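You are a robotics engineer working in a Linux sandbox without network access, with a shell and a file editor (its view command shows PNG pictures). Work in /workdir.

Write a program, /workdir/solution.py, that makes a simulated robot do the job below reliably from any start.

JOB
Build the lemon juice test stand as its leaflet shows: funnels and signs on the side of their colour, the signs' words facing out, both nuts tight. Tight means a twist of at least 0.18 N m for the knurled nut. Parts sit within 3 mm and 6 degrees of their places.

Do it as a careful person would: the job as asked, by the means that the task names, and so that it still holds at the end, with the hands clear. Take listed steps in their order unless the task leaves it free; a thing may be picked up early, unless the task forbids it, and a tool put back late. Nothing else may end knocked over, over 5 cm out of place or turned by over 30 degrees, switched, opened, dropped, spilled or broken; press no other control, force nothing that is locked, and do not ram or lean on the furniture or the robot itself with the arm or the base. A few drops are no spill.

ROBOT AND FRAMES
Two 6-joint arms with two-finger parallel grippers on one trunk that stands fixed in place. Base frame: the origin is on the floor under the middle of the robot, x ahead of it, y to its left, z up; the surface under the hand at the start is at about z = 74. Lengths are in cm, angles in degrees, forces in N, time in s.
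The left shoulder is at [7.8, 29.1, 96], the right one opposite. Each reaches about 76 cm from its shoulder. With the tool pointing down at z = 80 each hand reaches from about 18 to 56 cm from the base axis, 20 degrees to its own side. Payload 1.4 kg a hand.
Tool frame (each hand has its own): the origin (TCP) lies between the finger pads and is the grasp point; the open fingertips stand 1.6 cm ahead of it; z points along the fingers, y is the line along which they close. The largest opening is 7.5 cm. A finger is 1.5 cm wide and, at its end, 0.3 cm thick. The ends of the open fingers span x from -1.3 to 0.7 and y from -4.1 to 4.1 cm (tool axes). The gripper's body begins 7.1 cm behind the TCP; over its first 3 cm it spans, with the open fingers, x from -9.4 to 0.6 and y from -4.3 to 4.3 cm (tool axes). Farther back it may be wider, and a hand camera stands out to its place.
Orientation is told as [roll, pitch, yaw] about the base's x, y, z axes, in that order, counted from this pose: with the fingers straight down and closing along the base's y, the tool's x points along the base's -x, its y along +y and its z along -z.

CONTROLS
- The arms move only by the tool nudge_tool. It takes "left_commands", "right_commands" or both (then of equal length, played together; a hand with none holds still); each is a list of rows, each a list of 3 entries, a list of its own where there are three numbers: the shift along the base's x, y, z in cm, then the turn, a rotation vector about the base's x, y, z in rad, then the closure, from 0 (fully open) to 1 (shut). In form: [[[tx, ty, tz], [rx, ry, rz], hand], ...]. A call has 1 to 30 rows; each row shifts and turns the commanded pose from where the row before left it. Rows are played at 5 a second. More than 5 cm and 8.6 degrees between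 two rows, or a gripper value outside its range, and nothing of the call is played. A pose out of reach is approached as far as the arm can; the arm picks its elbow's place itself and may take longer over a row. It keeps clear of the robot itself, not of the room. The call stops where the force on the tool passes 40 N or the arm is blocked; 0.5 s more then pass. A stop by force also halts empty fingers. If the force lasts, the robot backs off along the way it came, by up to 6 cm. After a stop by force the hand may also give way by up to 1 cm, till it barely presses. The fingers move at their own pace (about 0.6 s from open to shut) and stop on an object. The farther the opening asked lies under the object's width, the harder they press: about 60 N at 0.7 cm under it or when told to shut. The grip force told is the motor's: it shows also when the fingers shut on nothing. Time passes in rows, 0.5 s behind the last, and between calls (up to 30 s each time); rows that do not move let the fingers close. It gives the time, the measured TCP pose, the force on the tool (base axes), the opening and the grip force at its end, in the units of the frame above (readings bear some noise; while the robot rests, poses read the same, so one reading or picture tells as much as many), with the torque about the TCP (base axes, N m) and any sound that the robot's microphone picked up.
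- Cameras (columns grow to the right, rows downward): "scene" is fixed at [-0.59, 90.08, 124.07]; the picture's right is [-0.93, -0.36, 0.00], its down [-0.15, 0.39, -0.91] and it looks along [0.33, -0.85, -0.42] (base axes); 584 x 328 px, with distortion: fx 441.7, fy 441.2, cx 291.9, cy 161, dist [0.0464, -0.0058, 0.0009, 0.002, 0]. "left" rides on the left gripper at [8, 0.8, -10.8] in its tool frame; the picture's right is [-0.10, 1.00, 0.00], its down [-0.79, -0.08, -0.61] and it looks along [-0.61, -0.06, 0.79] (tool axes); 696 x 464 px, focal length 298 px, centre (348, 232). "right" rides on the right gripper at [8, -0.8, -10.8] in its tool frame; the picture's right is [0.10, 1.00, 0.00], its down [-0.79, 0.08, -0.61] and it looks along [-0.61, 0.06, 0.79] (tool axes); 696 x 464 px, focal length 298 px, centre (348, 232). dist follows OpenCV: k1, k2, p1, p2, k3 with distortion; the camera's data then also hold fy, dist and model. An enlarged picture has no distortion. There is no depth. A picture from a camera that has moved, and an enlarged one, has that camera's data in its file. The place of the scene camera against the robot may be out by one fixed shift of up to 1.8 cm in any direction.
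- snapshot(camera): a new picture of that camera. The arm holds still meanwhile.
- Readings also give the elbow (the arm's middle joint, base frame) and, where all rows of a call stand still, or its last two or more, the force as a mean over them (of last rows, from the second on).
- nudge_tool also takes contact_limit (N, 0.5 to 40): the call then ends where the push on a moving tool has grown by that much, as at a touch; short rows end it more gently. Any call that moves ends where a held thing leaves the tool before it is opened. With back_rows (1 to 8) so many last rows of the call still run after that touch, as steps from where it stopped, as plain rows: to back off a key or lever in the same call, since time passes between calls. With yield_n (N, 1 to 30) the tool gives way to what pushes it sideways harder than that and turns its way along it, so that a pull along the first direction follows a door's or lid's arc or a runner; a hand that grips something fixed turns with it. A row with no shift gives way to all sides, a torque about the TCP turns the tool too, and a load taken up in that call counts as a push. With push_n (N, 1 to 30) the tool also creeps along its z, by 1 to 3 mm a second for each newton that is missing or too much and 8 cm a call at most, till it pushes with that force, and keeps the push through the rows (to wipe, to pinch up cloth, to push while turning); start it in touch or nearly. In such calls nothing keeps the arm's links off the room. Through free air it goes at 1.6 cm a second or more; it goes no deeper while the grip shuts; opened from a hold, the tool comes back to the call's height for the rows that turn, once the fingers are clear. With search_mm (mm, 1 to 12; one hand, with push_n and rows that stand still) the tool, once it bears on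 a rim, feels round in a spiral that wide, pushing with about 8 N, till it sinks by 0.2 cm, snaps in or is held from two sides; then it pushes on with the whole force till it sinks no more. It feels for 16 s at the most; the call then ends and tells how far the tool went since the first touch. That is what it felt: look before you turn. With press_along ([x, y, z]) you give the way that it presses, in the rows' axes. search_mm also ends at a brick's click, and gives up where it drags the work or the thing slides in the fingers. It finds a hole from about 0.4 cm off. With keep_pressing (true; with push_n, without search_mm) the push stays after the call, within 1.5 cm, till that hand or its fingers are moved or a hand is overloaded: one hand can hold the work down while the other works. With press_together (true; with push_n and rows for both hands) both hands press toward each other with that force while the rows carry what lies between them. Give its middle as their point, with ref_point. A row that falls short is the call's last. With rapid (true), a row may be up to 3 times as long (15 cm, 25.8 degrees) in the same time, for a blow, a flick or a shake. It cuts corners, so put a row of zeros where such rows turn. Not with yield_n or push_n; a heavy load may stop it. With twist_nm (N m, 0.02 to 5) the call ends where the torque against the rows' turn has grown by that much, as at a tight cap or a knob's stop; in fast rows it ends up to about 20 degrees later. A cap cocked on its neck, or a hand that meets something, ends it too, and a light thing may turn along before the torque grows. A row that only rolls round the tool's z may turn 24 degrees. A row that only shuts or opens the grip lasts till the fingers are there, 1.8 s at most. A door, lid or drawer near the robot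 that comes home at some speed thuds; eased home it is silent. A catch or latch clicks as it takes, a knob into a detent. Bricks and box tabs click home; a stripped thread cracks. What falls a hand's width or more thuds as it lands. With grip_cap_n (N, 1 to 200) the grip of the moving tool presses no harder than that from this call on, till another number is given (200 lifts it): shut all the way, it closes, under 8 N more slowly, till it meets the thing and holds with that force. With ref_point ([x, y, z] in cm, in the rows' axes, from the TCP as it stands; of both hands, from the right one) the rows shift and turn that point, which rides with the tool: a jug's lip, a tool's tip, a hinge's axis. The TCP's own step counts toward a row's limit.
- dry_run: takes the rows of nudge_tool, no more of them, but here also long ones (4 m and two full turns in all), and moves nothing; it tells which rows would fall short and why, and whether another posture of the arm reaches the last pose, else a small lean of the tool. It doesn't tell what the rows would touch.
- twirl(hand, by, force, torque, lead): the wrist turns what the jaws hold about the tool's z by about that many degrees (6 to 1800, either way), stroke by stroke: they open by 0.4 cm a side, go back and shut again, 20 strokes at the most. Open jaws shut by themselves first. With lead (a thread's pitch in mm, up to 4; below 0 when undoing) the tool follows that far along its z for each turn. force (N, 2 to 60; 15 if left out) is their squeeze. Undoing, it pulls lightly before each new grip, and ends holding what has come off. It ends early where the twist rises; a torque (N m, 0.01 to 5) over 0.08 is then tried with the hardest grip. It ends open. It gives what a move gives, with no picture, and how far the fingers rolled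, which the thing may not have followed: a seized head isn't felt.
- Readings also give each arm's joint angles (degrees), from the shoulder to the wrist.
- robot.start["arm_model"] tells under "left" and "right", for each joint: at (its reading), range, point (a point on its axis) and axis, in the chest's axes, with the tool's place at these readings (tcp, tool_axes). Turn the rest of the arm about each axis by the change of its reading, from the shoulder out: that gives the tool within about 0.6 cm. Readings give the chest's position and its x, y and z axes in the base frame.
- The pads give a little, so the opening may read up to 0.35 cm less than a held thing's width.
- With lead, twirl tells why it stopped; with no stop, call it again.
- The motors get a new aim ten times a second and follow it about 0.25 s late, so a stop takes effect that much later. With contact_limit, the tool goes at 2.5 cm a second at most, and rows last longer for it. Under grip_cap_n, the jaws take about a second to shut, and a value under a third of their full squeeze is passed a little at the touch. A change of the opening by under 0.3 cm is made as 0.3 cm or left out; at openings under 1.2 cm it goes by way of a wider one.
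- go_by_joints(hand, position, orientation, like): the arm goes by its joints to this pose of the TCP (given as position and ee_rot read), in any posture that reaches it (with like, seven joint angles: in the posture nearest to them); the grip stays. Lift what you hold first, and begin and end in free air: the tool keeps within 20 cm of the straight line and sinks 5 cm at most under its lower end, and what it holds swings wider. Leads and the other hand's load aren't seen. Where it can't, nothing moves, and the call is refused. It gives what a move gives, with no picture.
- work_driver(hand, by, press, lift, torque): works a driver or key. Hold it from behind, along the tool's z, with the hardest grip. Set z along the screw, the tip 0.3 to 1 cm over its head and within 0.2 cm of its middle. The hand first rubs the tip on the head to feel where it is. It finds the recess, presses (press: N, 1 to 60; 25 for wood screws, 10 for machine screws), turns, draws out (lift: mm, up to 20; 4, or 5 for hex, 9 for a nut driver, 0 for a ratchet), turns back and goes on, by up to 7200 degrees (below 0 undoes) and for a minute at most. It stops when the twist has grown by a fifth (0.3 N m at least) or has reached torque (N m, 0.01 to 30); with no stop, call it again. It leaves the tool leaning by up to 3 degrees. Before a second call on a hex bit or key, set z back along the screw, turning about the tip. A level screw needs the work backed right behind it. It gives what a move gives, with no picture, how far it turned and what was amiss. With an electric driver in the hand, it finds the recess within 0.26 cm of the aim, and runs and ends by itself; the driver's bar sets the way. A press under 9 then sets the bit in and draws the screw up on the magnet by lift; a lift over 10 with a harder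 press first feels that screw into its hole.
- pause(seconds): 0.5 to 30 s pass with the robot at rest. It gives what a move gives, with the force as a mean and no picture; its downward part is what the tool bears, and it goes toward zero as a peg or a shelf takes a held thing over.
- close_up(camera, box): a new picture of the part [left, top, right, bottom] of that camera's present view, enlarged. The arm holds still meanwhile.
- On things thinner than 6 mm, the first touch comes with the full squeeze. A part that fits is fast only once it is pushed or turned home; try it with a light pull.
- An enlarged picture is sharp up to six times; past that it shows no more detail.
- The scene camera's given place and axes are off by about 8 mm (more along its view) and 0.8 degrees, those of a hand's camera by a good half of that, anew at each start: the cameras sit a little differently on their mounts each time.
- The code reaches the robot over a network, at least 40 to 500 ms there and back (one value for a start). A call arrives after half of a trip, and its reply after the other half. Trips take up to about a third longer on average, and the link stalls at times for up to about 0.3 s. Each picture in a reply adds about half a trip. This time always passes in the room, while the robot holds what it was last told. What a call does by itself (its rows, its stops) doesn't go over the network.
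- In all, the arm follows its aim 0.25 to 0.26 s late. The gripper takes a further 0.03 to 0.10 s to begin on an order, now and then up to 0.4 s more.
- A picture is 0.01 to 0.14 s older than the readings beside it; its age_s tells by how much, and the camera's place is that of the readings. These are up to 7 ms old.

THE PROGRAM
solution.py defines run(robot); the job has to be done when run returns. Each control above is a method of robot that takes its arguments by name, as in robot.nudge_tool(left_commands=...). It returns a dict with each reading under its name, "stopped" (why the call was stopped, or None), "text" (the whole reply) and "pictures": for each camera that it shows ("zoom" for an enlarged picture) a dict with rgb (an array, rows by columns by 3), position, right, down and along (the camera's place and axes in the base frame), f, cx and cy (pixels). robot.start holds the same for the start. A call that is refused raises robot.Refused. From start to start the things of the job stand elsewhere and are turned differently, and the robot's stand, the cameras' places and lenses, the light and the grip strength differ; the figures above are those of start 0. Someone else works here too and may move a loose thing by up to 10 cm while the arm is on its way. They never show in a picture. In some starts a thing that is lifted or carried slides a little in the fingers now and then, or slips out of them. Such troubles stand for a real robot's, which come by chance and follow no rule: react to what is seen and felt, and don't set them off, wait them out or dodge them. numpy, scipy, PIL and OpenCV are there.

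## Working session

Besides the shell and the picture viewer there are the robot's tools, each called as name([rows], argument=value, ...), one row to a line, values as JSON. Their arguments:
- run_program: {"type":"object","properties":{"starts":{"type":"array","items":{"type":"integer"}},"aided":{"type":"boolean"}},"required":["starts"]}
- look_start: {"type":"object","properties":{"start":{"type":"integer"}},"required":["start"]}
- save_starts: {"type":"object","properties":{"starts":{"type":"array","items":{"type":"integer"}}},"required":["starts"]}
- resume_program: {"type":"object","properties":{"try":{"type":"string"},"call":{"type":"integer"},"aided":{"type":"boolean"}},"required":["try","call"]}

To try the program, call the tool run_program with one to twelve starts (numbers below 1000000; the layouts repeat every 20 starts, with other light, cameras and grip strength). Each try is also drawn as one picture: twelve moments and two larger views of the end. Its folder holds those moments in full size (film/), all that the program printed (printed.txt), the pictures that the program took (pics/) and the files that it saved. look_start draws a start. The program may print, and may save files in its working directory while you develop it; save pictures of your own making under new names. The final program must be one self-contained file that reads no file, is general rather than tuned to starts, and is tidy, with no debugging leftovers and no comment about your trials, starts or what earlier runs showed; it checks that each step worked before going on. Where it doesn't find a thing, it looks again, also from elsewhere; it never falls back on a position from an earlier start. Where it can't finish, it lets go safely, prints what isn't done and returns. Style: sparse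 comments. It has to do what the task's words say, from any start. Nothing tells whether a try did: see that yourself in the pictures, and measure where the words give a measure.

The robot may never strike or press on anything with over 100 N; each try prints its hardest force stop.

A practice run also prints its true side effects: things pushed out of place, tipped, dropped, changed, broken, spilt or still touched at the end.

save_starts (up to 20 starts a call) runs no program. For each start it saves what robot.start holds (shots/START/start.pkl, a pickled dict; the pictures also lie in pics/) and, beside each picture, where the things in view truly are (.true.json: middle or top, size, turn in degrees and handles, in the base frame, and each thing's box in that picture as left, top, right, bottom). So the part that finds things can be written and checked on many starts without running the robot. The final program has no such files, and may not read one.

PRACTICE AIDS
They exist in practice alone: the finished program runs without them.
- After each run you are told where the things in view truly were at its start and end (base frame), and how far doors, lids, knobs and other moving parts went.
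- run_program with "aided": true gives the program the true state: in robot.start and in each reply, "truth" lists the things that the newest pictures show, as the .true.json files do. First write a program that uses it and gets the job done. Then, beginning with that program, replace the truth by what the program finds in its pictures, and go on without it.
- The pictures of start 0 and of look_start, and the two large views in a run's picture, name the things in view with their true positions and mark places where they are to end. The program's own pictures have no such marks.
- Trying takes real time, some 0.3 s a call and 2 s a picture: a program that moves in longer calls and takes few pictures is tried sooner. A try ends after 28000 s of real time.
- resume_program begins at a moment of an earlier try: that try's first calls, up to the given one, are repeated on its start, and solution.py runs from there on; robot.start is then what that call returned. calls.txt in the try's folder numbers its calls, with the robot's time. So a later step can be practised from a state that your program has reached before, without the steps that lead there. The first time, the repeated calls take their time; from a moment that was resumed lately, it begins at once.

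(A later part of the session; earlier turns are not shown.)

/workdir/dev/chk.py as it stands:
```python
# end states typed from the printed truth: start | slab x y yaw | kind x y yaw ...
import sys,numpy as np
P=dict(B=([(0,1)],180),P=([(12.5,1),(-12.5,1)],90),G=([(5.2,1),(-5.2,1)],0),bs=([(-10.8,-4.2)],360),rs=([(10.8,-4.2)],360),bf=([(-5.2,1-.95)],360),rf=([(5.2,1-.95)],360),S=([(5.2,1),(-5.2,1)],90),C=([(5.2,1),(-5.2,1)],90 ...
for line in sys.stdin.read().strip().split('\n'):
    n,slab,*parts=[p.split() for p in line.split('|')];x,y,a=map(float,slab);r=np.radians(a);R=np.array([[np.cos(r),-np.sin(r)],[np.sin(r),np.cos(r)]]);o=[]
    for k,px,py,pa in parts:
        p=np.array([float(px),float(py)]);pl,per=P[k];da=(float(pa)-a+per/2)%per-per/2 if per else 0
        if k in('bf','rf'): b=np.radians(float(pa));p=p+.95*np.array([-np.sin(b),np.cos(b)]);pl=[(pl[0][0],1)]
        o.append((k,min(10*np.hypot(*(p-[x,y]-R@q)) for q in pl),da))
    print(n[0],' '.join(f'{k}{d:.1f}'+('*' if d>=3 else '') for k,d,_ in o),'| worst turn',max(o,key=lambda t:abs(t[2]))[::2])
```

run_program(starts=[281,282,284,286,290,292,340,348,354,355,357,359])

```text
start 281: the program ran to its end; ended at 1621 s after 855 calls; force stops 0; side effects: none; picture: runs/072_start281/film.png
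truly, at the start (base frame, cm): marble slab middle [44.3, -4.1, 75.1], turned -87.0 degrees; funnel bridge middle [28.2, -7.0, 74.6], turned -89.0 degrees; square post middle [49.5, 25.7, 81.4], turned -102.0 degrees; test glass middle [56.4, -1.3, 77.8], turned 109.0 degrees; blue sign middle [42.1, 19.1, 77.7], turned -102.0 degrees; blue funnel middle [55.5, -44.3, 76.7], turned 89.0 degrees; pip sieve middle [38.8, -25.3, 75.6], turned -91.0 degrees; reamer cone middle [25.4, -30.7, 76.7], turned -48.0 degrees; square post middle [47.9, 18.7, 81.4], turned -102.0 degrees; test glass middle [48.9, 37.4, 77.8], turned -65.0 degrees; red sign middle [44.0, 27.7, 77.7], turned -102.0 degrees; red funnel middle [50.8, -26.5, 76.7], turned 85.0 degrees; pip sieve middle [41.3, -38.9, 75.6], turned -85.0 degrees; reamer cone middle [28.9, -43.0, 76.7], turned -43.0 degrees; knurled nut middle [55.3, 7.1, 74.8], turned 172.0 degrees; knurled nut middle [33.4, 12.8, 74.8], turned 47.0 degrees
truly, at the end (base frame, cm): marble slab middle [44.3, -4.1, 75.1], turned -87.0 degrees; funnel bridge middle [45.2, -4.0, 87.0], turned -87.0 degrees; square post middle [44.6, 8.4, 81.6], turned -89.0 degrees; test glass middle [45.6, -9.3, 79.3], turned 112.0 degrees; blue sign middle [39.5, 6.4, 77.5], turned -87.0 degrees; blue funnel middle [44.1, 1.2, 87.9], turned -84.0 degrees; pip sieve middle [45.6, -9.3, 91.2], turned -87.0 degrees; reamer cone middle [45.6, -9.2, 92.7], turned 3.0 degrees; square post middle [46.0, -16.5, 81.6], turned -179.0 degrees; test glass middle [45.0, 1.1, 79.3], turned -107.0 degrees; red sign middle [40.7, -15.1, 77.5], turned -86.0 degrees; red funnel middle [44.7, -9.3, 87.9], turned -88.0 degrees; pip sieve middle [45.1, 1.3, 91.2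], turned -87.0 degrees; reamer cone middle [45.1, 1.3, 92.7], turned 93.0 degrees; knurled nut middle [46.0, -16.5, 88.4], turned -172.0 degrees; knurled nut middle [44.6, 8.4, 88.4], turned 14.0 degrees
The stand is built.

start 282: the program ran to its end; ended at 1929 s after 940 calls; force stops 0; side effects: none; picture: runs/072_start282/film.png
truly, at the start (base frame, cm): marble slab middle [47.9, 8.8, 75.1], turned -94.0 degrees; funnel bridge middle [32.6, 8.6, 74.6], turned -101.0 degrees; square post middle [49.1, 39.5, 81.4], turned -84.0 degrees; test glass middle [22.8, 22.5, 77.8], turned 170.0 degrees; blue sign middle [44.2, 30.9, 77.7], turned -84.0 degrees; blue funnel middle [63.2, -26.7, 76.7], turned 7.0 degrees; pip sieve middle [39.8, -14.0, 75.6], turned -93.0 degrees; reamer cone middle [29.7, -19.7, 76.7], turned 104.0 degrees; square post middle [49.9, 32.4, 81.4], turned -84.0 degrees; test glass middle [59.0, 50.7, 77.8], turned 119.0 degrees; red sign middle [43.3, 39.7, 77.7], turned -84.0 degrees; red funnel middle [51.6, -12.6, 76.7], turned -93.0 degrees; pip sieve middle [40.3, -30.6, 75.6], turned 64.0 degrees; reamer cone middle [26.3, -28.1, 76.7], turned -52.0 degrees; knurled nut middle [22.8, 14.8, 74.8], turned -20.0 degrees; knurled nut middle [30.7, 26.9, 74.8], turned -155.0 degrees
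truly, at the end (base frame, cm): marble slab middle [47.9, 8.8, 75.1], turned -94.0 degrees; funnel bridge middle [48.8, 8.7, 87.0], turned -94.0 degrees; square post middle [49.8, 21.1, 81.6], turned -96.0 degrees; test glass middle [48.6, 3.6, 79.3], turned -120.0 degrees; blue sign middle [44.5, 19.8, 77.5], turned -94.0 degrees; blue funnel middle [48.3, 13.9, 87.9], turned -95.0 degrees; pip sieve middle [48.5, 3.5, 91.2], turned -94.0 degrees; reamer cone middle [48.5, 3.5, 92.7], turned 86.0 degrees; square post middle [48.1, -3.7, 81.6], turned -96.0 degrees; test glass middle [49.2, 13.9, 79.3], turned 85.0 degrees; red sign middle [43.0, -1.7, 77.5], turned -95.0 degrees; red funnel middle [47.5, 3.6, 87.9], turned -94.0 degrees; pip sieve middle [49.2, 13.8, 91.2], turned 175.0 degrees; reamer cone middle [49.3, 13.9, 92.7], turned -5.0 degrees; knurled nut middle [48.1, -3.7, 88.4], turned -57.0 degrees; knurled nut middle [49.8, 21.1, 88.4], turned 51.0 degrees
The stand is built.

start 284: the program ran to its end; ended at 1778 s after 985 calls; force stops 0; side effects: none; picture: runs/072_start284/film.png
truly, at the start (base frame, cm): marble slab middle [50.4, 0.3, 75.1], turned -88.0 degrees; funnel bridge middle [34.8, 7.8, 74.6], turned -79.0 degrees; square post middle [56.1, 37.6, 81.4], turned -88.0 degrees; test glass middle [40.4, 38.7, 77.8], turned 7.0 degrees; blue sign middle [50.6, 29.3, 77.7], turned -88.0 degrees; blue funnel middle [60.9, -40.3, 76.7], turned 150.0 degrees; pip sieve middle [36.3, -16.1, 75.6], turned -70.0 degrees; reamer cone middle [25.4, -11.9, 76.7], turned -121.0 degrees; square post middle [56.4, 30.4, 81.4], turned -88.0 degrees; test glass middle [28.2, 39.3, 77.8], turned 68.0 degrees; red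 sign middle [50.2, 38.1, 77.7], turned -88.0 degrees; red funnel middle [49.3, -21.5, 76.7], turned -84.0 degrees; pip sieve middle [41.3, -35.0, 75.6], turned 161.0 degrees; reamer cone middle [25.7, -29.8, 76.7], turned -123.0 degrees; knurled nut middle [39.2, 31.6, 74.8], turned 21.0 degrees; knurled nut middle [23.2, -1.8, 74.8], turned -147.0 degrees
truly, at the end (base frame, cm): marble slab middle [50.4, 0.3, 75.1], turned -88.0 degrees; funnel bridge middle [51.3, 0.3, 87.0], turned -88.0 degrees; square post middle [50.8, 12.8, 81.6], turned -90.0 degrees; test glass middle [51.5, -4.8, 79.3], turned -51.0 degrees; blue sign middle [45.7, 11.0, 77.5], turned -88.0 degrees; blue funnel middle [50.2, 5.3, 87.9], turned -86.0 degrees; pip sieve middle [51.5, -4.9, 91.2], turned -86.0 degrees; reamer cone middle [51.5, -5.0, 92.7], turned -176.0 degrees; square post middle [51.9, -12.1, 81.6], turned -180.0 degrees; test glass middle [51.1, 5.5, 79.3], turned -18.0 degrees; red sign middle [46.6, -10.7, 77.5], turned -88.0 degrees; red funnel middle [50.6, -5.0, 87.9], turned -86.0 degrees; pip sieve middle [51.1, 5.4, 91.2], turned -88.0 degrees; reamer cone middle [51.1, 5.3, 92.7], turned -88.0 degrees; knurled nut middle [50.8, 12.8, 88.4], turned -147.0 degrees; knurled nut middle [51.9, -12.1, 88.4], turned -102.0 degrees
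The stand is built.

start 286: the program ran to its end; ended at 2025 s after 972 calls; force stops 0; side effects: none; picture: runs/072_start286/film.png
truly, at the start (base frame, cm): marble slab middle [47.3, -4.6, 75.1], turned -95.0 degrees; funnel bridge middle [32.9, -5.1, 74.6], turned -99.0 degrees; square post middle [55.6, 24.4, 81.4], turned -103.0 degrees; test glass middle [23.8, 6.8, 77.8], turned 177.0 degrees; blue sign middle [48.1, 17.9, 77.7], turned -103.0 degrees; blue funnel middle [51.6, -39.6, 76.7], turned -171.0 degrees; pip sieve middle [34.2, -29.4, 75.6], turned -32.0 degrees; reamer cone middle [22.3, -10.5, 76.7], turned 155.0 degrees; square post middle [54.0, 17.4, 81.4], turned -103.0 degrees; test glass middle [31.9, 26.6, 77.8], turned -8.0 degrees; red sign middle [50.1, 26.5, 77.7], turned -103.0 degrees; red funnel middle [51.5, -27.2, 76.7], turned -93.0 degrees; pip sieve middle [28.2, -47.7, 75.6], turned -142.0 degrees; reamer cone middle [40.0, -40.9, 76.7], turned 64.0 degrees; knurled nut middle [38.0, 17.3, 74.8], turned -160.0 degrees; knurled nut middle [28.3, 18.2, 74.8], turned 131.0 degrees
truly, at the end (base frame, cm): marble slab middle [47.3, -4.6, 75.1], turned -95.0 degrees; funnel bridge middle [48.3, -4.6, 87.0], turned -95.0 degrees; square post middle [49.4, 7.8, 81.6], turned -97.0 degrees; test glass middle [47.8, -9.9, 79.3], turned 142.0 degrees; blue sign middle [44.0, 6.5, 77.5], turned -95.0 degrees; blue funnel middle [47.8, 0.6, 87.9], turned -95.0 degrees; pip sieve middle [47.9, -9.8, 91.2], turned -4.0 degrees; reamer cone middle [47.9, -9.8, 92.7], turned -94.0 degrees; square post middle [47.3, -17.0, 81.6], turned 174.0 degrees; test glass middle [48.7, 0.6, 79.3], turned -28.0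 degrees; red sign middle [42.3, -15.0, 77.5], turned -95.0 degrees; red funnel middle [47.0, -9.7, 87.9], turned -93.0 degrees; pip sieve middle [48.7, 0.5, 91.2], turned -6.0 degrees; reamer cone middle [48.8, 0.5, 92.7], turned 84.0 degrees; knurled nut middle [47.3, -17.0, 88.4], turned 112.0 degrees; knurled nut middle [49.4, 7.8, 88.4], turned 111.0 degrees
truly, parts that move: right fridge door turns from 0 (shut) to 100 (open) degrees: 0 at the start, 0 to 0 on the way, 0 at the end
The stand is built.

start 290: the program ran to its end; ended at 1819 s after 965 calls; force stops 0; side effects: none; picture: runs/072_start290/film.png
truly, at the start (base frame, cm): marble slab middle [55.4, 12.6, 75.1], turned -96.0 degrees; funnel bridge middle [38.5, 13.2, 74.6], turned 94.0 degrees; square post middle [53.4, 42.4, 81.4], turned -93.0 degrees; test glass middle [49.1, 60.0, 77.8], turned 72.0 degrees; blue sign middle [47.1, 34.8, 77.7], turned -93.0 degrees; blue funnel middle [64.6, -23.1, 76.7], turned -64.0 degrees; pip sieve middle [51.2, -21.3, 75.6], turned 90.0 degrees; reamer cone middle [29.6, -13.3, 76.7], turned 4.0 degrees; square post middle [52.9, 35.2, 81.4], turned -93.0 degrees; test glass middle [65.9, 41.0, 77.8], turned 42.0 degrees; red sign middle [47.6, 43.6, 77.7], turned -93.0 degrees; red funnel middle [58.6, -9.8, 76.7], turned 106.0 degrees; pip sieve middle [40.3, -31.7, 75.6], turned -96.0 degrees; reamer cone middle [37.7, -19.7, 76.7], turned 82.0 degrees; knurled nut middle [29.2, 27.1, 74.8], turned 174.0 degrees; knurled nut middle [52.5, 50.9, 74.8], turned -13.0 degrees
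truly, at the end (base frame, cm): marble slab middle [55.4, 12.6, 75.1], turned -96.0 degrees; funnel bridge middle [56.4, 12.5, 87.0], turned 85.0 degrees; square post middle [57.7, 24.8, 81.6], turned -98.0 degrees; test glass middle [56.9, 17.6, 79.3], turned -25.0 degrees; blue sign middle [52.3, 23.7, 77.5], turned -96.0 degrees; blue funnel middle [55.9, 17.7, 87.9], turned -96.0 degrees; pip sieve middle [55.9, 7.3, 91.2], turned 175.0 degrees; reamer cone middle [56.9, 17.5, 92.7], turned 84.0 degrees; square post middle [55.1, 0.1, 81.6], turned -98.0 degrees; test glass middle [55.8, 7.3, 79.3], turned -24.0 degrees; red sign middle [50.1, 2.3, 77.5], turned -96.0 degrees; red funnel middle [55.0, 7.4, 87.9], turned -95.0 degrees; pip sieve middle [56.8, 17.6, 91.2], turned -6.0 degrees; reamer cone middle [55.9, 7.3, 92.7], turned 85.0 degrees; knurled nut middle [55.1, 0.1, 88.4], turned 166.0 degrees; knurled nut middle [57.7, 24.8, 88.4], turned -56.0 degrees
The stand is built.

start 292: the program ran to its end; ended at 2221 s after 987 calls; force stops 0; side effects: none; picture: runs/072_start292/film.png
truly, at the start (base frame, cm): marble slab middle [53.2, -4.1, 75.1], turned -82.0 degrees; funnel bridge middle [40.1, -5.6, 74.6], turned -90.0 degrees; square post middle [53.8, 27.1, 81.4], turned -79.0 degrees; test glass middle [68.5, 37.5, 77.8], turned -29.0 degrees; blue sign middle [49.7, 18.1, 77.7], turned -79.0 degrees; blue funnel middle [72.2, -43.9, 76.7], turned 67.0 degrees; pip sieve middle [50.3, -40.1, 75.6], turned -23.0 degrees; reamer cone middle [31.5, -8.8, 76.7], turned -2.0 degrees; square post middle [55.2, 20.0, 81.4], turned -79.0 degrees; test glass middle [50.0, 38.3, 77.8], turned 62.0 degrees; red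 sign middle [48.0, 26.7, 77.7], turned -79.0 degrees; red funnel middle [64.6, -30.0, 76.7], turned -109.0 degrees; pip sieve middle [37.3, -43.4, 75.6], turned 157.0 degrees; reamer cone middle [36.9, -25.3, 76.7], turned 122.0 degrees; knurled nut middle [41.0, 12.9, 74.8], turned -76.0 degrees; knurled nut middle [38.1, 18.8, 74.8], turned -146.0 degrees
truly, at the end (base frame, cm): marble slab middle [53.2, -4.1, 75.1], turned -82.0 degrees; funnel bridge middle [54.1, -4.1, 87.0], turned -82.0 degrees; square post middle [52.5, 8.4, 81.6], turned -85.0 degrees; test glass middle [53.6, 1.1, 79.3], turned -65.0 degrees; blue sign middle [47.6, 5.9, 77.5], turned -82.0 degrees; blue funnel middle [52.6, 1.0, 87.9], turned -81.0 degrees; pip sieve middle [54.8, -9.1, 91.2], turned 7.0 degrees; reamer cone middle [54.8, -9.2, 92.7], turned 7.0 degrees; square post middle [55.9, -16.4, 81.6], turned -174.0 degrees; test glass middle [55.0, -9.2, 79.3], turned 10.0 degrees; red sign middle [50.6, -15.4, 77.5], turned -82.0 degrees; red funnel middle [54.0, -9.3, 87.9], turned -82.0 degrees; pip sieve middle [53.5, 1.3, 91.2], turned -171.0 degrees; reamer cone middle [53.4, 1.3, 92.7], turned -171.0 degrees; knurled nut middle [55.9, -16.4, 88.4], turned -141.0 degrees; knurled nut middle [52.5, 8.4, 88.4], turned -176.0 degrees
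The stand is built.

start 340: the program ran to its end; ended at 1838 s after 898 calls; force stops 0; side effects: none; picture: runs/072_start340/film.png
truly, at the start (base frame, cm): marble slab middle [44.0, 4.0, 75.1], turned -101.0 degrees; funnel bridge middle [30.9, 4.5, 74.6], turned -90.0 degrees; square post middle [52.0, 36.6, 81.4], turned -79.0 degrees; test glass middle [27.8, 44.2, 77.8], turned -43.0 degrees; blue sign middle [47.8, 27.7, 77.7], turned -79.0 degrees; blue funnel middle [66.7, -37.2, 76.7], turned -74.0 degrees; pip sieve middle [36.3, -21.1, 75.6], turned 177.0 degrees; reamer cone middle [21.5, 0.7, 76.7], turned 163.0 degrees; square post middle [53.3, 29.5, 81.4], turned -79.0 degrees; test glass middle [27.2, 35.1, 77.8], turned 159.0 degrees; red sign middle [46.1, 36.3, 77.7], turned -79.0 degrees; red funnel middle [53.4, -21.8, 76.7], turned -118.0 degrees; pip sieve middle [30.1, -34.3, 75.6], turned -23.0 degrees; reamer cone middle [40.6, -33.1, 76.7], turned -130.0 degrees; knurled nut middle [35.6, 23.3, 74.8], turned -103.0 degrees; knurled nut middle [23.8, 7.9, 74.8], turned 1.0 degrees
truly, at the end (base frame, cm): marble slab middle [44.0, 4.0, 75.1], turned -101.0 degrees; funnel bridge middle [45.0, 3.9, 87.0], turned -100.0 degrees; square post middle [47.4, 16.0, 81.6], turned -103.0 degrees; test glass middle [45.9, 8.8, 79.3], turned -99.0 degrees; blue sign middle [41.9, 15.3, 77.5], turned -101.0 degrees; blue funnel middle [45.0, 9.3, 87.9], turned -102.0 degrees; pip sieve middle [44.1, -1.1, 91.2], turned -101.0 degrees; reamer cone middle [44.1, -1.2, 92.7], turned 79.0 degrees; square post middle [42.7, -8.5, 81.6], turned -103.0 degrees; test glass middle [44.0, -1.3, 79.3], turned 104.0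 degrees; red sign middle [37.9, -5.8, 77.5], turned -101.0 degrees; red funnel middle [43.2, -1.0, 87.9], turned -101.0 degrees; pip sieve middle [45.9, 9.1, 91.2], turned -11.0 degrees; reamer cone middle [45.9, 9.2, 92.7], turned -101.0 degrees; knurled nut middle [47.4, 16.0, 88.4], turned 111.0 degrees; knurled nut middle [42.7, -8.5, 88.4], turned -5.0 degrees
The stand is built.

start 348: the program ran to its end; ended at 2269 s after 1011 calls; force stops 0; side effects: none; picture: runs/072_start348/film.png
truly, at the start (base frame, cm): marble slab middle [52.3, 8.3, 75.1], turned 99.0 degrees; funnel bridge middle [34.4, -13.3, 74.6], turned -86.0 degrees; square post middle [60.2, 44.1, 81.4], turned -71.0 degrees; test glass middle [36.0, 23.8, 77.8], turned -20.0 degrees; blue sign middle [57.4, 34.6, 77.7], turned -71.0 degrees; blue funnel middle [61.4, -30.3, 76.7], turned -100.0 degrees; pip sieve middle [48.9, -15.7, 75.6], turned -67.0 degrees; reamer cone middle [54.3, -40.4, 76.7], turned 140.0 degrees; square post middle [62.6, 37.3, 81.4], turned -71.0 degrees; test glass middle [75.6, 30.8, 77.8], turned 94.0 degrees; red sign middle [54.4, 42.9, 77.7], turned -71.0 degrees; red funnel middle [61.6, -15.5, 76.7], turned -93.0 degrees; pip sieve middle [48.5, -28.7, 75.6], turned -90.0 degrees; reamer cone middle [72.0, -27.0, 76.7], turned -92.0 degrees; knurled nut middle [45.0, 47.9, 74.8], turned -156.0 degrees; knurled nut middle [35.5, 30.9, 74.8], turned 5.0 degrees
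truly, at the end (base frame, cm): marble slab middle [52.3, 8.3, 75.1], turned 99.0 degrees; funnel bridge middle [51.3, 8.1, 87.0], turned -81.0 degrees; square post middle [53.1, -4.2, 81.6], turned -84.0 degrees; test glass middle [50.5, 13.4, 79.3], turned -30.0 degrees; blue sign middle [58.1, -1.8, 77.5], turned 99.0 degrees; blue funnel middle [53.1, 3.1, 87.9], turned 98.0 degrees; pip sieve middle [50.6, 13.3, 91.2], turned -82.0 degrees; reamer cone middle [52.3, 3.1, 92.7], turned -173.0 degrees; square post middle [49.4, 20.5, 81.6], turned -84.0 degrees; test glass middle [52.1, 3.1, 79.3], turned 60.0 degrees; red sign middle [54.8, 19.6, 77.5], turned 99.0 degrees; red funnel middle [51.4, 13.4, 87.9], turned 97.0 degrees; pip sieve middle [52.2, 3.0, 91.2], turned -82.0 degrees; reamer cone middle [50.6, 13.4, 92.7], turned -82.0 degrees; knurled nut middle [53.2, -4.2, 88.4], turned 101.0 degrees; knurled nut middle [49.4, 20.5, 88.4], turned 35.0 degrees
The stand is built.

start 354: the program ran to its end; ended at 1953 s after 934 calls; force stops 0; side effects: none; picture: runs/072_start354/film.png
truly, at the start (base frame, cm): marble slab middle [41.5, -2.4, 75.1], turned -91.0 degrees; funnel bridge middle [30.5, -3.7, 74.6], turned -90.0 degrees; square post middle [51.6, 30.0, 81.4], turned -99.0 degrees; test glass middle [26.0, 15.2, 77.8], turned -179.0 degrees; blue sign middle [44.6, 23.1, 77.7], turned -99.0 degrees; blue funnel middle [61.3, -40.5, 76.7], turned 179.0 degrees; pip sieve middle [34.5, -25.9, 75.6], turned -113.0 degrees; reamer cone middle [54.2, -5.6, 76.7], turned 87.0 degrees; square post middle [50.5, 22.9, 81.4], turned -99.0 degrees; test glass middle [29.4, 34.8, 77.8], turned -97.0 degrees; red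 sign middle [46.1, 31.8, 77.7], turned -99.0 degrees; red funnel middle [50.6, -26.9, 76.7], turned 89.0 degrees; pip sieve middle [33.4, -46.8, 75.6], turned 117.0 degrees; reamer cone middle [22.9, -10.4, 76.7], turned -73.0 degrees; knurled nut middle [29.5, 22.9, 74.8], turned -105.0 degrees; knurled nut middle [44.5, 44.1, 74.8], turned -76.0 degrees
truly, at the end (base frame, cm): marble slab middle [41.5, -2.4, 75.1], turned -91.0 degrees; funnel bridge middle [42.5, -2.4, 87.0], turned -91.0 degrees; square post middle [42.8, 10.0, 81.6], turned -93.0 degrees; test glass middle [42.3, -7.6, 79.3], turned 149.0 degrees; blue sign middle [37.3, 8.6, 77.5], turned -91.0 degrees; blue funnel middle [41.7, 2.8, 87.9], turned -89.0 degrees; pip sieve middle [42.5, -7.4, 91.2], turned -90.0 degrees; reamer cone middle [42.6, -7.4, 92.7], turned 90.0 degrees; square post middle [42.3, -14.8, 81.6], turned -93.0 degrees; test glass middle [42.7, 2.8, 79.3], turned -143.0 degrees; red sign middle [37.1, -13.1, 77.5], turned -92.0 degrees; red funnel middle [41.6, -7.5, 87.9], turned -91.0 degrees; pip sieve middle [42.6, 2.9, 91.2], turned -180.0 degrees; reamer cone middle [42.6, 2.9, 92.7], turned -180.0 degrees; knurled nut middle [42.3, -14.8, 88.4], turned 156.0 degrees; knurled nut middle [42.8, 10.0, 88.4], turned 164.0 degrees
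truly, parts that move: right fridge door turns from 0 (shut) to 100 (open) degrees: 0 at the start, 0 to 0 on the way, 0 at the end
The stand is built.

start 355: the program ran to its end; ended at 2286 s after 1157 calls; force stops 0; side effects: none; picture: runs/072_start355/film.png
truly, at the start (base frame, cm): marble slab middle [58.6, -1.8, 75.1], turned -90.0 degrees; funnel bridge middle [38.8, -3.0, 74.6], turned -91.0 degrees; square post middle [64.9, 31.2, 81.4], turned -98.0 degrees; test glass middle [41.4, 31.2, 77.8], turned 77.0 degrees; blue sign middle [58.1, 24.0, 77.7], turned -98.0 degrees; blue funnel middle [65.4, -44.0, 76.7], turned -26.0 degrees; pip sieve middle [47.1, -26.5, 75.6], turned -74.0 degrees; reamer cone middle [35.6, -28.9, 76.7], turned -111.0 degrees; square post middle [64.0, 24.0, 81.4], turned -98.0 degrees; test glass middle [51.6, 27.7, 77.8], turned -79.0 degrees; red sign middle [59.3, 32.8, 77.7], turned -98.0 degrees; red funnel middle [62.8, -26.6, 76.7], turned 96.0 degrees; pip sieve middle [45.3, -40.5, 75.6], turned 86.0 degrees; reamer cone middle [35.1, -38.7, 76.7], turned -136.0 degrees; knurled nut middle [45.1, -6.9, 74.8], turned 65.0 degrees; knurled nut middle [31.0, -5.6, 74.8], turned -174.0 degrees
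truly, at the end (base frame, cm): marble slab middle [58.6, -1.8, 75.1], turned -90.0 degrees; funnel bridge middle [59.5, -1.8, 87.0], turned -90.0 degrees; square post middle [59.6, 10.7, 81.6], turned -92.0 degrees; test glass middle [59.7, 3.3, 79.3], turned 49.0 degrees; blue sign middle [54.3, 8.9, 77.5], turned -90.0 degrees; blue funnel middle [58.6, 3.5, 87.9], turned -90.0 degrees; pip sieve middle [59.7, -6.9, 91.2], turned -90.0 degrees; reamer cone middle [59.7, -7.0, 92.7], turned -90.0 degrees; square post middle [59.7, -14.4, 81.6], turned 178.0 degrees; test glass middle [59.7, -7.1, 79.3], turned -136.0 degrees; red sign middle [54.4, -12.7, 77.5], turned -90.0 degrees; red funnel middle [58.7, -6.9, 87.9], turned -90.0 degrees; pip sieve middle [59.6, 3.4, 91.2], turned -180.0 degrees; reamer cone middle [59.5, 3.5, 92.7], turned 1.0 degrees; knurled nut middle [59.7, -14.4, 88.4], turned 18.0 degrees; knurled nut middle [59.6, 10.7, 88.4], turned -175.0 degrees
The stand is built.

start 357: the program ran to its end; ended at 1770 s after 976 calls; force stops 0; side effects: none; picture: runs/072_start357/film.png
truly, at the start (base frame, cm): marble slab middle [51.7, -1.5, 75.1], turned -95.0 degrees; funnel bridge middle [33.4, -1.1, 74.6], turned 76.0 degrees; square post middle [53.3, 29.4, 81.4], turned -94.0 degrees; test glass middle [57.8, 41.5, 77.8], turned 97.0 degrees; blue sign middle [46.9, 21.8, 77.7], turned -94.0 degrees; blue funnel middle [57.2, -36.8, 76.7], turned -97.0 degrees; pip sieve middle [40.0, -26.0, 75.6], turned -72.0 degrees; reamer cone middle [29.6, -21.2, 76.7], turned -116.0 degrees; square post middle [52.8, 22.2, 81.4], turned -94.0 degrees; test glass middle [30.6, 31.3, 77.8], turned -173.0 degrees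; red sign middle [47.6, 30.6, 77.7], turned -94.0 degrees; red funnel middle [55.6, -24.0, 76.7], turned -106.0 degrees; pip sieve middle [41.4, -43.9, 75.6], turned -159.0 degrees; reamer cone middle [55.2, -48.5, 76.7], turned 119.0 degrees; knurled nut middle [41.0, 17.3, 74.8], turned 141.0 degrees; knurled nut middle [63.9, 39.2, 74.8], turned 81.0 degrees
truly, at the end (base frame, cm): marble slab middle [51.7, -1.5, 75.1], turned -95.0 degrees; funnel bridge middle [52.6, -1.7, 87.0], turned 85.0 degrees; square post middle [53.8, 10.8, 81.6], turned -97.0 degrees; test glass middle [53.1, 3.6, 79.3], turned 48.0 degrees; blue sign middle [48.5, 9.5, 77.5], turned -95.0 degrees; blue funnel middle [52.2, 3.6, 87.9], turned -96.0 degrees; pip sieve middle [52.3, -6.9, 91.2], turned -96.0 degrees; reamer cone middle [52.3, -6.9, 92.7], turned -96.0 degrees; square post middle [51.7, -14.1, 81.6], turned 173.0 degrees; test glass middle [52.3, -6.8, 79.3], turned -164.0 degrees; red sign middle [46.7, -12.0, 77.5], turned -95.0 degrees; red funnel middle [51.3, -6.8, 87.9], turned -95.0 degrees; pip sieve middle [53.2, 3.6, 91.2], turned 174.0 degrees; reamer cone middle [53.2, 3.6, 92.7], turned 174.0 degrees; knurled nut middle [51.7, -14.1, 88.4], turned 61.0 degrees; knurled nut middle [53.8, 10.8, 88.4], turned 15.0 degrees
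The stand is built.

start 359: the program ran to its end; ended at 2388 s after 1099 calls; force stops 0; side effects: none; picture: runs/072_start359/film.png
truly, at the start (base frame, cm): marble slab middle [54.9, 7.7, 75.1], turned -85.0 degrees; funnel bridge middle [43.0, 7.7, 74.6], turned -91.0 degrees; square post middle [61.0, 39.3, 81.4], turned -111.0 degrees; test glass middle [72.7, 42.4, 77.8], turned -79.0 degrees; blue sign middle [52.7, 34.0, 77.7], turned -111.0 degrees; blue funnel middle [64.9, -34.3, 76.7], turned 176.0 degrees; pip sieve middle [49.3, -15.6, 75.6], turned -96.0 degrees; reamer cone middle [38.4, -33.7, 76.7], turned 50.0 degrees; square post middle [58.4, 32.6, 81.4], turned -111.0 degrees; test glass middle [42.9, 43.0, 77.8], turned 63.0 degrees; red sign middle [55.9, 42.1, 77.7], turned -111.0 degrees; red funnel middle [61.6, -15.7, 76.7], turned -90.0 degrees; pip sieve middle [49.4, -31.5, 75.6], turned -80.0 degrees; reamer cone middle [36.3, -11.2, 76.7], turned 170.0 degrees; knurled nut middle [34.9, 4.0, 74.8], turned 48.0 degrees; knurled nut middle [34.0, 33.6, 74.8], turned -13.0 degrees
truly, at the end (base frame, cm): marble slab middle [54.9, 7.7, 75.1], turned -85.0 degrees; funnel bridge middle [55.8, 7.7, 87.0], turned -85.0 degrees; square post middle [54.8, 20.2, 81.6], turned -88.0 degrees; test glass middle [55.5, 12.9, 79.3], turned -100.0 degrees; blue sign middle [49.9, 18.0, 77.5], turned -85.0 degrees; blue funnel middle [54.5, 12.8, 87.9], turned -85.0 degrees; pip sieve middle [56.4, 2.4, 91.2], turned -87.0 degrees; reamer cone middle [55.5, 12.9, 92.7], turned 95.0 degrees; square post middle [57.0, -4.7, 81.6], turned -178.0 degrees; test glass middle [56.3, 2.6, 79.3], turned 22.0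 degrees; red sign middle [51.6, -3.4, 77.5], turned -86.0 degrees; red funnel middle [55.4, 2.4, 87.9], turned -85.0 degrees; pip sieve middle [55.5, 12.9, 91.2], turned 5.0 degrees; reamer cone middle [56.4, 2.4, 92.7], turned -177.0 degrees; knurled nut middle [57.0, -4.7, 88.4], turned 4.0 degrees; knurled nut middle [54.8, 20.2, 88.4], turned 48.0 degrees
The stand is built.
```

```bash
cd /workdir && python3 dev/chk.py <<'E'
281|44.3 -4.1 -87|B 45.2 -4.0 -87|P 44.6 8.4 -89|G 45.6 -9.3 112|bs 39.5 6.4 -87|bf 44.1 1.2 -84|S 45.6 -9.3 -87|C 45.6 -9.2 3|P 46.0 -16.5 -179|G 45.0 1.1 -107|rs 40.7 -15.1 -86|rf 44.7 -9.3 -88|S 45.1 1.3 -87|C 45.1 1.3 93|N 46.0 -16.5 0|N 44.6 8.4 0
282|47.9 8.8 -94|B 48.8 8.7 -94|P 49.8 21.1 -96|G 48.6 3.6 0|bs 44.5 19.8 -94|bf 48.3 13.9 -95|S 48.5 3.5 -94|C 48.5 3.5 86|P 48.1 -3.7 -96|G 49.2 13.9 85|rs 43.0 -1.7 -95|rf 47.5 3.6 -94|S 49.2 13.8 175|C 49.3 13.9 -5|N 48.1 -3.7 0|N 49.8 21.1 0
284|50.4 0.3 -88|B 51.3 0.3 -88|P 50.8 12.8 -90|G 51.5 -4.8 0|bs 45.7 11.0 -88|bf 50.2 5.3 -86|S 51.5 -4.9 -86|C 51.5 -5.0 -176|P 51.9 -12.1 -180|G 51.1 5.5 0|rs 46.6 -10.7 -88|rf 50.6 -5.0 -86|S 51.1 5.4 -88|C 51.1 5.3 -88|N 50.8 12.8 0|N 51.9 -12.1 0
286|47.3 -4.6 -95|B 48.3 -4.6 -95|P 49.4 7.8 -97|G 47.8 -9.9 0|bs 44.0 6.5 -95|bf 47.8 0.6 -95|S 47.9 -9.8 -4|C 47.9 -9.8 -94|P 47.3 -17.0 174|G 48.7 0.6 0|rs 42.3 -15.0 -95|rf 47.0 -9.7 -93|S 48.7 0.5 -6|C 48.8 0.5 84|N 47.3 -17.0 0|N 49.4 7.8 0
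290|55.4 12.6 -96|B 56.4 12.5 85|P 57.7 24.8 -98|G 56.9 17.6 0|bs 52.3 23.7 -96|bf 55.9 17.7 -96|S 55.9 7.3 175|C 56.9 17.5 84|P 55.1 0.1 -98|G 55.8 7.3 0|rs 50.1 2.3 -96|rf 55.0 7.4 -95|S 56.8 17.6 -6|C 55.9 7.3 85|N 55.1 0.1 0|N 57.7 24.8 0
292|53.2 -4.1 -82|B 54.1 -4.1 -82|P 52.5 8.4 -85|G 53.6 1.1 0|bs 47.6 5.9 -82|bf 52.6 1.0 -81|S 54.8 -9.1 7|C 54.8 -9.2 7|P 55.9 -16.4 -174|G 55.0 -9.2 0|rs 50.6 -15.4 -82|rf 54.0 -9.3 -82|S 53.5 1.3 -171|C 53.4 1.3 -171|N 55.9 -16.4 0|N 52.5 8.4 0
340|44.0 4.0 -101|B 45.0 3.9 -100|P 47.4 16.0 -103|G 45.9 8.8 0|bs 41.9 15.3 -101|bf 45.0 9.3 -102|S 44.1 -1.1 -101|C 44.1 -1.2 79|P 42.7 -8.5 -103|G 44.0 -1.3 0|rs 37.9 -5.8 -101|rf 43.2 -1.0 -101|S 45.9 9.1 -11|C 45.9 9.2 -101|N 47.4 16.0 0|N 42.7 -8.5 0
348|52.3 8.3 99|B 51.3 8.1 -81|P 53.1 -4.2 -84|G 50.5 13.4 0|bs 58.1 -1.8 99|bf 53.1 3.1 98|S 50.6 13.3 -82|C 52.3 3.1 -173|P 49.4 20.5 -84|G 52.1 3.1 0|rs 54.8 19.6 99|rf 51.4 13.4 97|S 52.2 3.0 -82|C 50.6 13.4 -82|N 53.2 -4.2 0|N 49.4 20.5 0
354|41.5 -2.4 -91|B 42.5 -2.4 -91|P 42.8 10.0 -93|G 42.3 -7.6 0|bs 37.3 8.6 -91|bf 41.7 2.8 -89|S 42.5 -7.4 -90|C 42.6 -7.4 90|P 42.3 -14.8 -93|G 42.7 2.8 0|rs 37.1 -13.1 -92|rf 41.6 -7.5 -91|S 42.6 2.9 -180|C 42.6 2.9 -180|N 42.3 -14.8 0|N 42.8 10.0 0
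355|58.6 -1.8 -90|B 59.5 -1.8 -90|P 59.6 10.7 -92|G 59.7 3.3 0|bs 54.3 8.9 -90|bf 58.6 3.5 -90|S 59.7 -6.9 -90|C 59.7 -7.0 -90|P 59.7 -14.4 178|G 59.7 -7.1 0|rs 54.4 -12.7 -90|rf 58.7 -6.9 -90|S 59.6 3.4 -180|C 59.5 3.5 1|N 59.7 -14.4 0|N 59.6 10.7 0
357|51.7 -1.5 -95|B 52.6 -1.7 85|P 53.8 10.8 -97|G 53.1 3.6 0|bs 48.5 9.5 -95|bf 52.2 3.6 -96|S 52.3 -6.9 -96|C 52.3 -6.9 -96|P 51.7 -14.1 173|G 52.3 -6.8 0|rs 46.7 -12.0 -95|rf 51.3 -6.8 -95|S 53.2 3.6 174|C 53.2 3.6 174|N 51.7 -14.1 0|N 53.8 10.8 0
359|54.9 7.7 -85|B 55.8 7.7 -85|P 54.8 20.2 -88|G 55.5 12.9 0|bs 49.9 18.0 -85|bf 54.5 12.8 -85|S 56.4 2.4 -87|C 55.5 12.9 95|P 57.0 -4.7 -178|G 56.3 2.6 0|rs 51.6 -3.4 -86|rf 55.4 2.4 -85|S 55.5 12.9 5|C 56.4 2.4 -177|N 57.0 -4.7 0|N 54.8 20.2 0
E
cmp solution.py runs/072_start359/solution.py && echo "same file"
```

```text
281 B1.1 P0.6 G0.7 bs0.8 bf1.6 S0.7 C0.5 P0.6 G0.5 rs0.3 rf0.8 S1.7 C1.7 N0.6 N0.6 | worst turn ('bf', 3.0)
282 B1.0 P1.0 G0.9 bs0.8 bf1.0 S0.6 C0.6 P0.8 G0.6 rs0.5 rf0.9 S1.3 C0.4 N0.8 N1.0 | worst turn ('P', -2.0)
284 B1.1 P1.7 G1.0 bs1.4 bf1.8 S0.9 C1.6 P0.9 G1.2 rs0.6 rf0.8 S1.8 C2.6 N1.7 N0.9 | worst turn ('P', -2.0)
286 B0.9 P0.4 G0.5 bs0.6 bf0.2 S0.9 C0.9 P1.7 G1.2 rs1.3 rf1.6 S0.5 C0.5 N1.7 N0.4 | worst turn ('P', -2.0)
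290 B0.1 P1.3 G0.8 bs1.0 bf1.1 S0.5 C1.7 P0.4 G0.6 rs0.1 rf1.0 S1.5 C0.5 N0.4 N1.3 | worst turn ('P', -2.0)
292 B1.7 P0.5 G1.6 bs1.3 bf0.8 S1.1 C1.5 P0.7 G1.2 rs0.6 rf0.6 S1.2 C1.3 N0.7 N0.5 | worst turn ('P', -3.0)
340 B0.9 P0.9 G1.4 bs1.1 bf1.9 S2.2 C1.5 P1.1 G0.1 rs0.8 rf1.8 S2.0 C3.0 N0.9 N1.1 | worst turn ('P', -2.0)
348 B0.5 P1.7 G1.2 bs1.0 bf0.5 S1.0 C2.0 P0.4 G1.0 rs0.5 rf0.4 S0.7 C1.6 N0.7 N0.4 | worst turn ('P', -3.0)
354 B0.2 P1.2 G1.1 bs2.3 bf0.7 S2.3 C2.9 P1.2 G1.1 rs0.3 rf1.7 S1.2 C1.2 N1.2 N1.2 | worst turn ('P', -2.0)
355 B1.0 P0.0 G1.4 bs1.4 bf1.1 S1.4 C1.0 P1.4 G1.4 rs1.0 rf1.1 S0.0 C1.4 N1.4 N0.0 | worst turn ('P', -2.0)
357 B1.5 P0.7 G0.5 bs1.3 bf0.9 S1.4 C1.4 P1.1 G0.7 rs1.6 rf1.2 S0.5 C0.5 N1.1 N0.7 | worst turn ('P', -2.0)
359 B1.3 P0.4 G0.9 bs1.6 bf0.8 S2.1 C0.9 P0.4 G0.5 rs0.6 rf1.2 S0.9 C2.1 N0.4 N0.4 | worst turn ('P', -3.0)
same file
```

View /workdir/runs/072_start355/film.png

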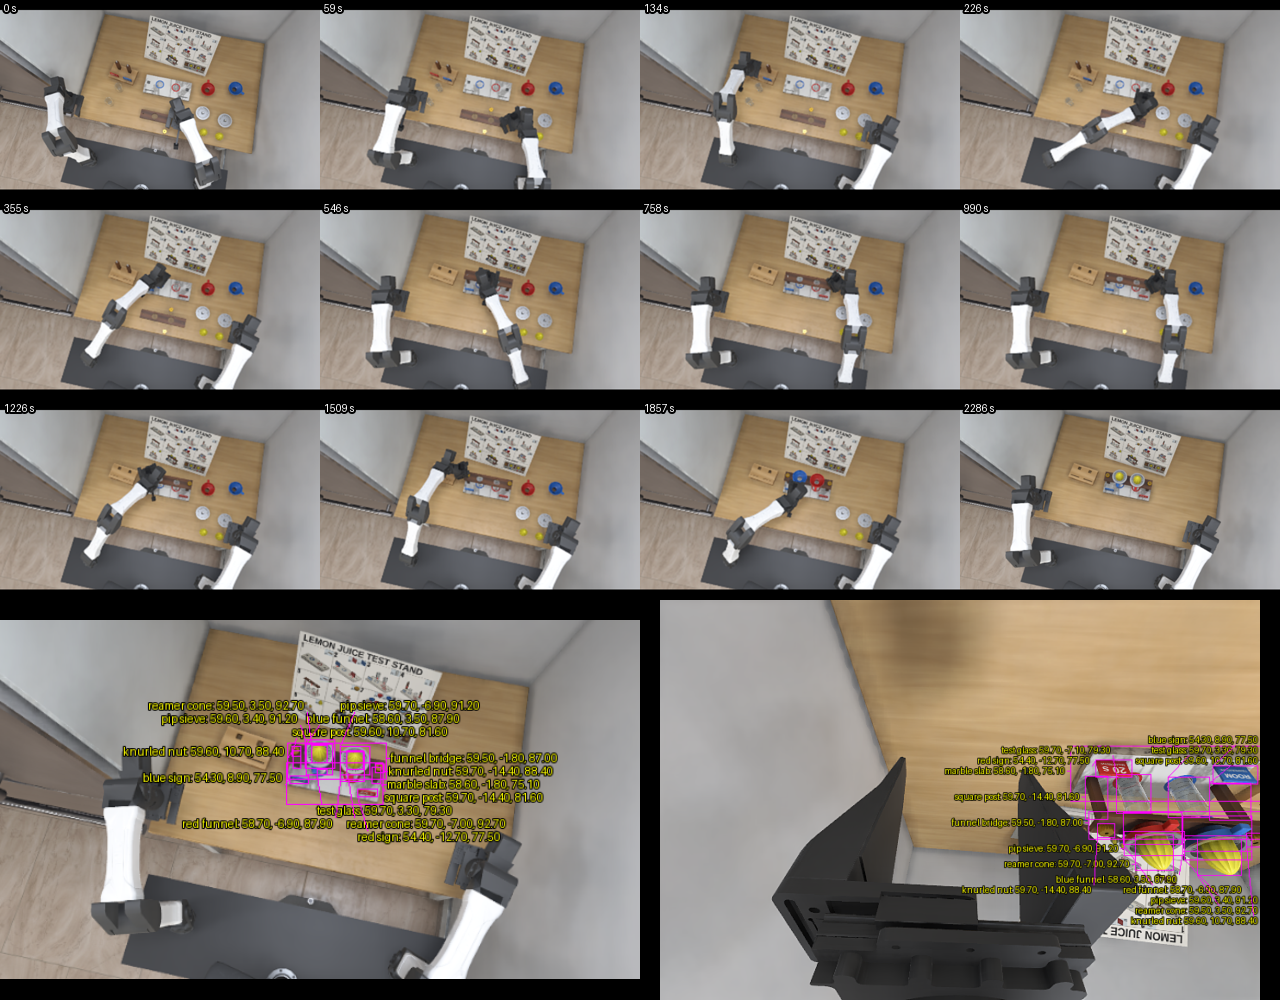

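```bash
cd /workdir && grep -n "centre_stack" solution.py src/*.py; n=$(grep -n "def centre_stack" solution.py | cut -d: -f1); sed -n "$((n-75)),$((n+110))p" solution.py
```

```text
solution.py:2100:def centre_stack(room, arm, seat):
solution.py:2169:                centre_stack(room, arm, seat)
src/j_hands.py:286:def centre_stack(room, arm, seat):
src/j_hands.py:363:                centre_stack(room, arm, seat)
    pose, peek = found
    part.setbacks += [(arm, pose @ inv(held)), (viewer, pose @ peek.pose)]
    room.park(viewer)
    room.travel(arm, arm.joints(pose @ inv(held)))
    look_at_held(room, arm, 0.7)
    pose = arm.tool @ arm.load[1]
    room.travel(viewer, viewer.joints(pose @ peek.pose))
    view = room.look(viewer, np.vstack([corners_of(part, shift(d, d, d) @ pose) for d in (-1, 1)]))
    pose = Fit(part.shape, pose, [0.6, 0.6, 0.6, 2, 2, 2], [view]).pose
    if part.kind == "sign":
        proper, part.keyed = read_sign(room, view, pose)
    else:
        options = pose @ turn(Z, [0, 30, 60])
        matches = [Fit(SHAPES["socket"], T, [0.04] * 3 + [1.5] * 3, [view], search=False).match for T in options]
        proper, part.keyed = options[np.argmax(matches)], max(matches) > sorted(matches)[1] + 0.2
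    arm.load = part, arm.load[1] @ inv(pose) @ proper


def let_go(room, arm, goal):
    (part, held), height = arm.load, arm.tool[2, 3]
    arm.relax()
    if arm.tool[2, 3] > height + 0.3:
        arm.sink(arm.tool[2, 3] - height - 0.1, held)
    part.pose, arm.load = upright(arm.tool @ held), None
    arm.grip(arm.grasp.opening)
    arm.line(arm.tool @ shift(z=-BACK_OFF))
    settled = shift(z=goal[2, 3] - part.pose[2, 3]) @ part.pose
    view = room.look(arm, np.vstack([corners_of(part), corners_of(part, settled)]))
    fit = max((fit_resting(room, part, [view], guess=T) for T in (settled, part.pose)), key=lambda fit: fit.worth)
    if not fit.good:
        raise Astray(f"the {part.name} has not stayed where it was put")
    part.pose = read_sign(room, view, fit.pose)[0] if part.kind == "sign" else fit.pose


def fit_support(room, support, views, shape=None, apart=(), looseness=1.0):
    guess = upright(support.pose) if looseness >= 1 else support.pose
    fit = Fit(shape or support.shape, guess, np.array([0.25, 0.25, 0.2, 0.6, 0.6, 0.7]) * looseness, views,
              in_the_way(room, support, *apart))
    if fit.good:
        support.pose = fit.pose
    return fit


def aim(room, arm, seat, yaw, looseness=0.3):
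    """Looks at the held part and its seat together; gives the pose that the part is to have."""
    part, held = arm.load
    if part.kind == "bridge":
        posts = [seat.below("post", s) for s in (-1, 1)]
        views = [room.look(arm)] + [room.look(arm, apply(post.pose, ring(3, POST_TOP))) for post in posts]
        fit_held(room, arm, views, looseness)
        fit = fit_support(room, seat.support, views, SHAPES["frame"], posts, max(looseness, 0.4))
    else:
        views = [room.look(arm)] if seat.support.kind in ("slab", "bridge") else []
        views.append(room.look(arm, np.vstack([corners_of(part, arm.tool @ held), corners_of(part, seat.pose())])))
        fit_held(room, arm, views[-1:], looseness)
        fit = fit_support(room, seat.support, views, looseness=max(looseness, 0.4))
    if looseness > 1 and not fit.good:
        raise Amiss(f"the {seat.support.name} can't be made out")
    return seat.pose() @ turn(Z, yaw)


def way_to_middle(room, view, seat):
    """The step that puts a cone's sieve over the bridge's hole or, where the bridge is hidden, in the middle of its funnel."""
    sieve, rise = seat.support, FUNNEL_TOP - DEPTH["sieve"]
    holes = grid((-RING_X, RING_X), [0], [BRIDGE_TOP - DEPTH["funnel"] + rise])
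    for base, places in ((seat.below("bridge"), holes), (seat.below("funnel", seat.side), grid([0], [0], [rise]))):
        level = upright(base.pose)
        guess = shift(*min(sieve.pose[:3, 3] - apply(level, places), key=norm)) @ level
        spread = spread_in(sieve.pose, guess, np.array([0.2, 0.2, 0.03, 0.5, 0.5, 0.8]))
        fit = Fit(base.shape, guess, spread, [view], in_the_way(room, base))
        if fit.good:
            return step_to(sieve.pose, fit.pose @ inv(guess) @ sieve.pose)[:2]
    return np.zeros(2)


def centre_stack(room, arm, seat):
    """Leads the held cone, and the sieve and the funnel with it, from the edge of their play toward its middle."""
    for _ in range(3):
        step, held = way_to_middle(room, room.look(arm), seat), arm.load[1]
        if not 0.12 < norm(step) < 0.45:
            return
        target = shift(*step) @ arm.tool @ held
        arm.sink(-0.3, held)
        arm.trim(target, held, 0.04, 5, 4.0)
        arm.sink(step_to(target, arm.tool @ held)[Z], held)
        aim(room, arm, seat, 0)


def insert(room, arm, seat, goal):
    """Lowers the held part into its seat; after a miss it aims anew, and later a little aside."""
    part = arm.load[0]
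    depth, yaw = DEPTH[part.kind], yaw_of(inv(seat.pose()) @ goal)
    radius, entered = part.shape.radius if part.shape.period else 0.1, min(0.4, depth / 2)
    clear = 0.3 if part.kind == "bridge" else 0.1

    def tool_for(height):
        return shift(z=height) @ goal @ inv(arm.load[1])

    def height():
        return (arm.tool @ arm.load[1])[2, 3] - goal[2, 3]

    def askew():
        return step_to(arm.tool @ arm.load[1], goal)[5] * bool(part.shape.period)

    def line_up(target, *limits):
        """Trims the wrist, after lifting the part if it would brush its seat on the way."""
        step = arm.steps_to(target, arm.load[1], 0.07, radius) * [0, 0, 0, 1, 1, 1]
        above = min(height(), (arm.tool_at(arm.q + step) @ arm.load[1])[2, 3] - goal[2, 3]) - depth
        if above < clear:
            arm.sink(above - clear - 0.15, arm.load[1])
        arm.trim(target, arm.load[1], *limits, radius=radius)

    def press_home():
        arm.line(moved(arm.tool @ arm.load[1], [0, 0, -height() - 0.2, 0, 0, askew()]) @ inv(arm.load[1]), 0.6, free=False)
        if height() > 0.15:
            arm.wiggle(3, arm.load[1])

    room.park(arm.mate)
    room.travel(arm, arm.joints(tool_for(depth + 1.4)))
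    beyond = 0.0
    for attempt, (ahead, twist) in enumerate(ASIDE):
        if attempt % 3 == 0:
            arm.line(tool_for(depth + 1.4), 0.6, free=False)
            goal = aim(room, arm, seat, yaw, 1.5)
        arm.line(tool_for(depth + clear + 0.3), 0.8, free=not attempt)
        line_up(shift(z=depth) @ goal, 0.07, 3)
        goal = aim(room, arm, seat, yaw)
        sight = goal[:3, 3] + [0, 0, depth] - (arm.tool @ arm.mount)[:3, 3]
        sight /= norm(sight[:2])
        target = moved(goal, [*(ahead + beyond) * sight[:2], depth - 0.05, 0, 0, np.degrees(twist / max(radius, 2))])
        line_up(target)
        if height() > depth + clear + 0.5:
            arm.sink(height() - depth - clear - 0.2, arm.load[1])
            line_up(target, 0.035, 4)
        arm.sink(height() - depth + 0.6, arm.load[1])
        if height() > depth - entered:
            arm.wiggle(2.5, arm.load[1])
        if height() < depth - entered:
            press_home()
        goal = aim(room, arm, seat, yaw)
        if height() < (0.8 if part.kind == "post" else min(0.3, depth / 2.5)):
            if part.kind in ("funnel", "sieve") and abs(askew()) > 2:
                press_home()
            if part.kind == "cone":
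                centre_stack(room, arm, seat)
            return
        # A part that stands on the rim has a known height, which tells how far along the line of sight it is.
        if abs(height() - depth) < 0.25:
            beyond = float(np.clip(0.8 * (height() - depth) / min(sight[Z], -0.3), -0.25, 0.35))
        arm.line(shift(z=depth + 0.8 - height()) @ arm.tool, 0.5, free=False)
    raise Amiss(f"the {part.name} does not go in")


def set_down(room, arm, pose):
    room.park(arm.mate)
    room.travel(arm, arm.joints(shift(z=2.5) @ pose @ inv(arm.load[1])))
    look_at_held(room, arm, 0.7)
    arm.line(shift(z=0.3) @ pose @ inv(arm.load[1]), 0.7)
    arm.line(shift(z=-0.3) @ pose @ inv(arm.load[1]), 0.5, free=False)
    let_go(room, arm, pose)


# ---------------------------------------------------------------- the nuts

PITCH, THREAD, NUT_OPENING, TIGHTENING = 0.1, 0.6, 5.4, 0.35


def widest_sweep(room, seat):
    """The arm, the hold and the headings with which a nut can be turned farthest at a stroke."""
    headings, place, options = np.arange(-140, 141, 10.0), seat.pose()[:3, 3], []
    for arm, tilt, bend in itertools.product(room.arms, range(0, 50, 7), (41, 48, 55)):
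        hold = pinch(0, 0, 0.55, 1.0, 0, tilt)
        able = np.ones(len(headings), bool)
        for height in (3.0, -THREAD):
            q = arm.joints(standing(*place + [0, 0, height], headings) @ hold)
            able &= leeway(q) > 4
        able &= q[:, 2] > bend + 5
        able[able] = room.clearance(arm, q[able], NUT_OPENING, without=[seat.part]) > 1 if able.any() else False
        labels, count = ndimage.label(able)
        for run in (headings[labels == k + 1] for k in range(count)):
            span = min(np.ptp(run), 180)
            options.append((span - 1.5 * tilt + 3 * bend, arm, hold, run.mean() + span / 2, span))
    options = [option for option in options if option[4] >= 30]
    if not options:
        raise NoWay("the nut is out of reach")
    return max(options, key=lambda option: option[0])[1:]
```

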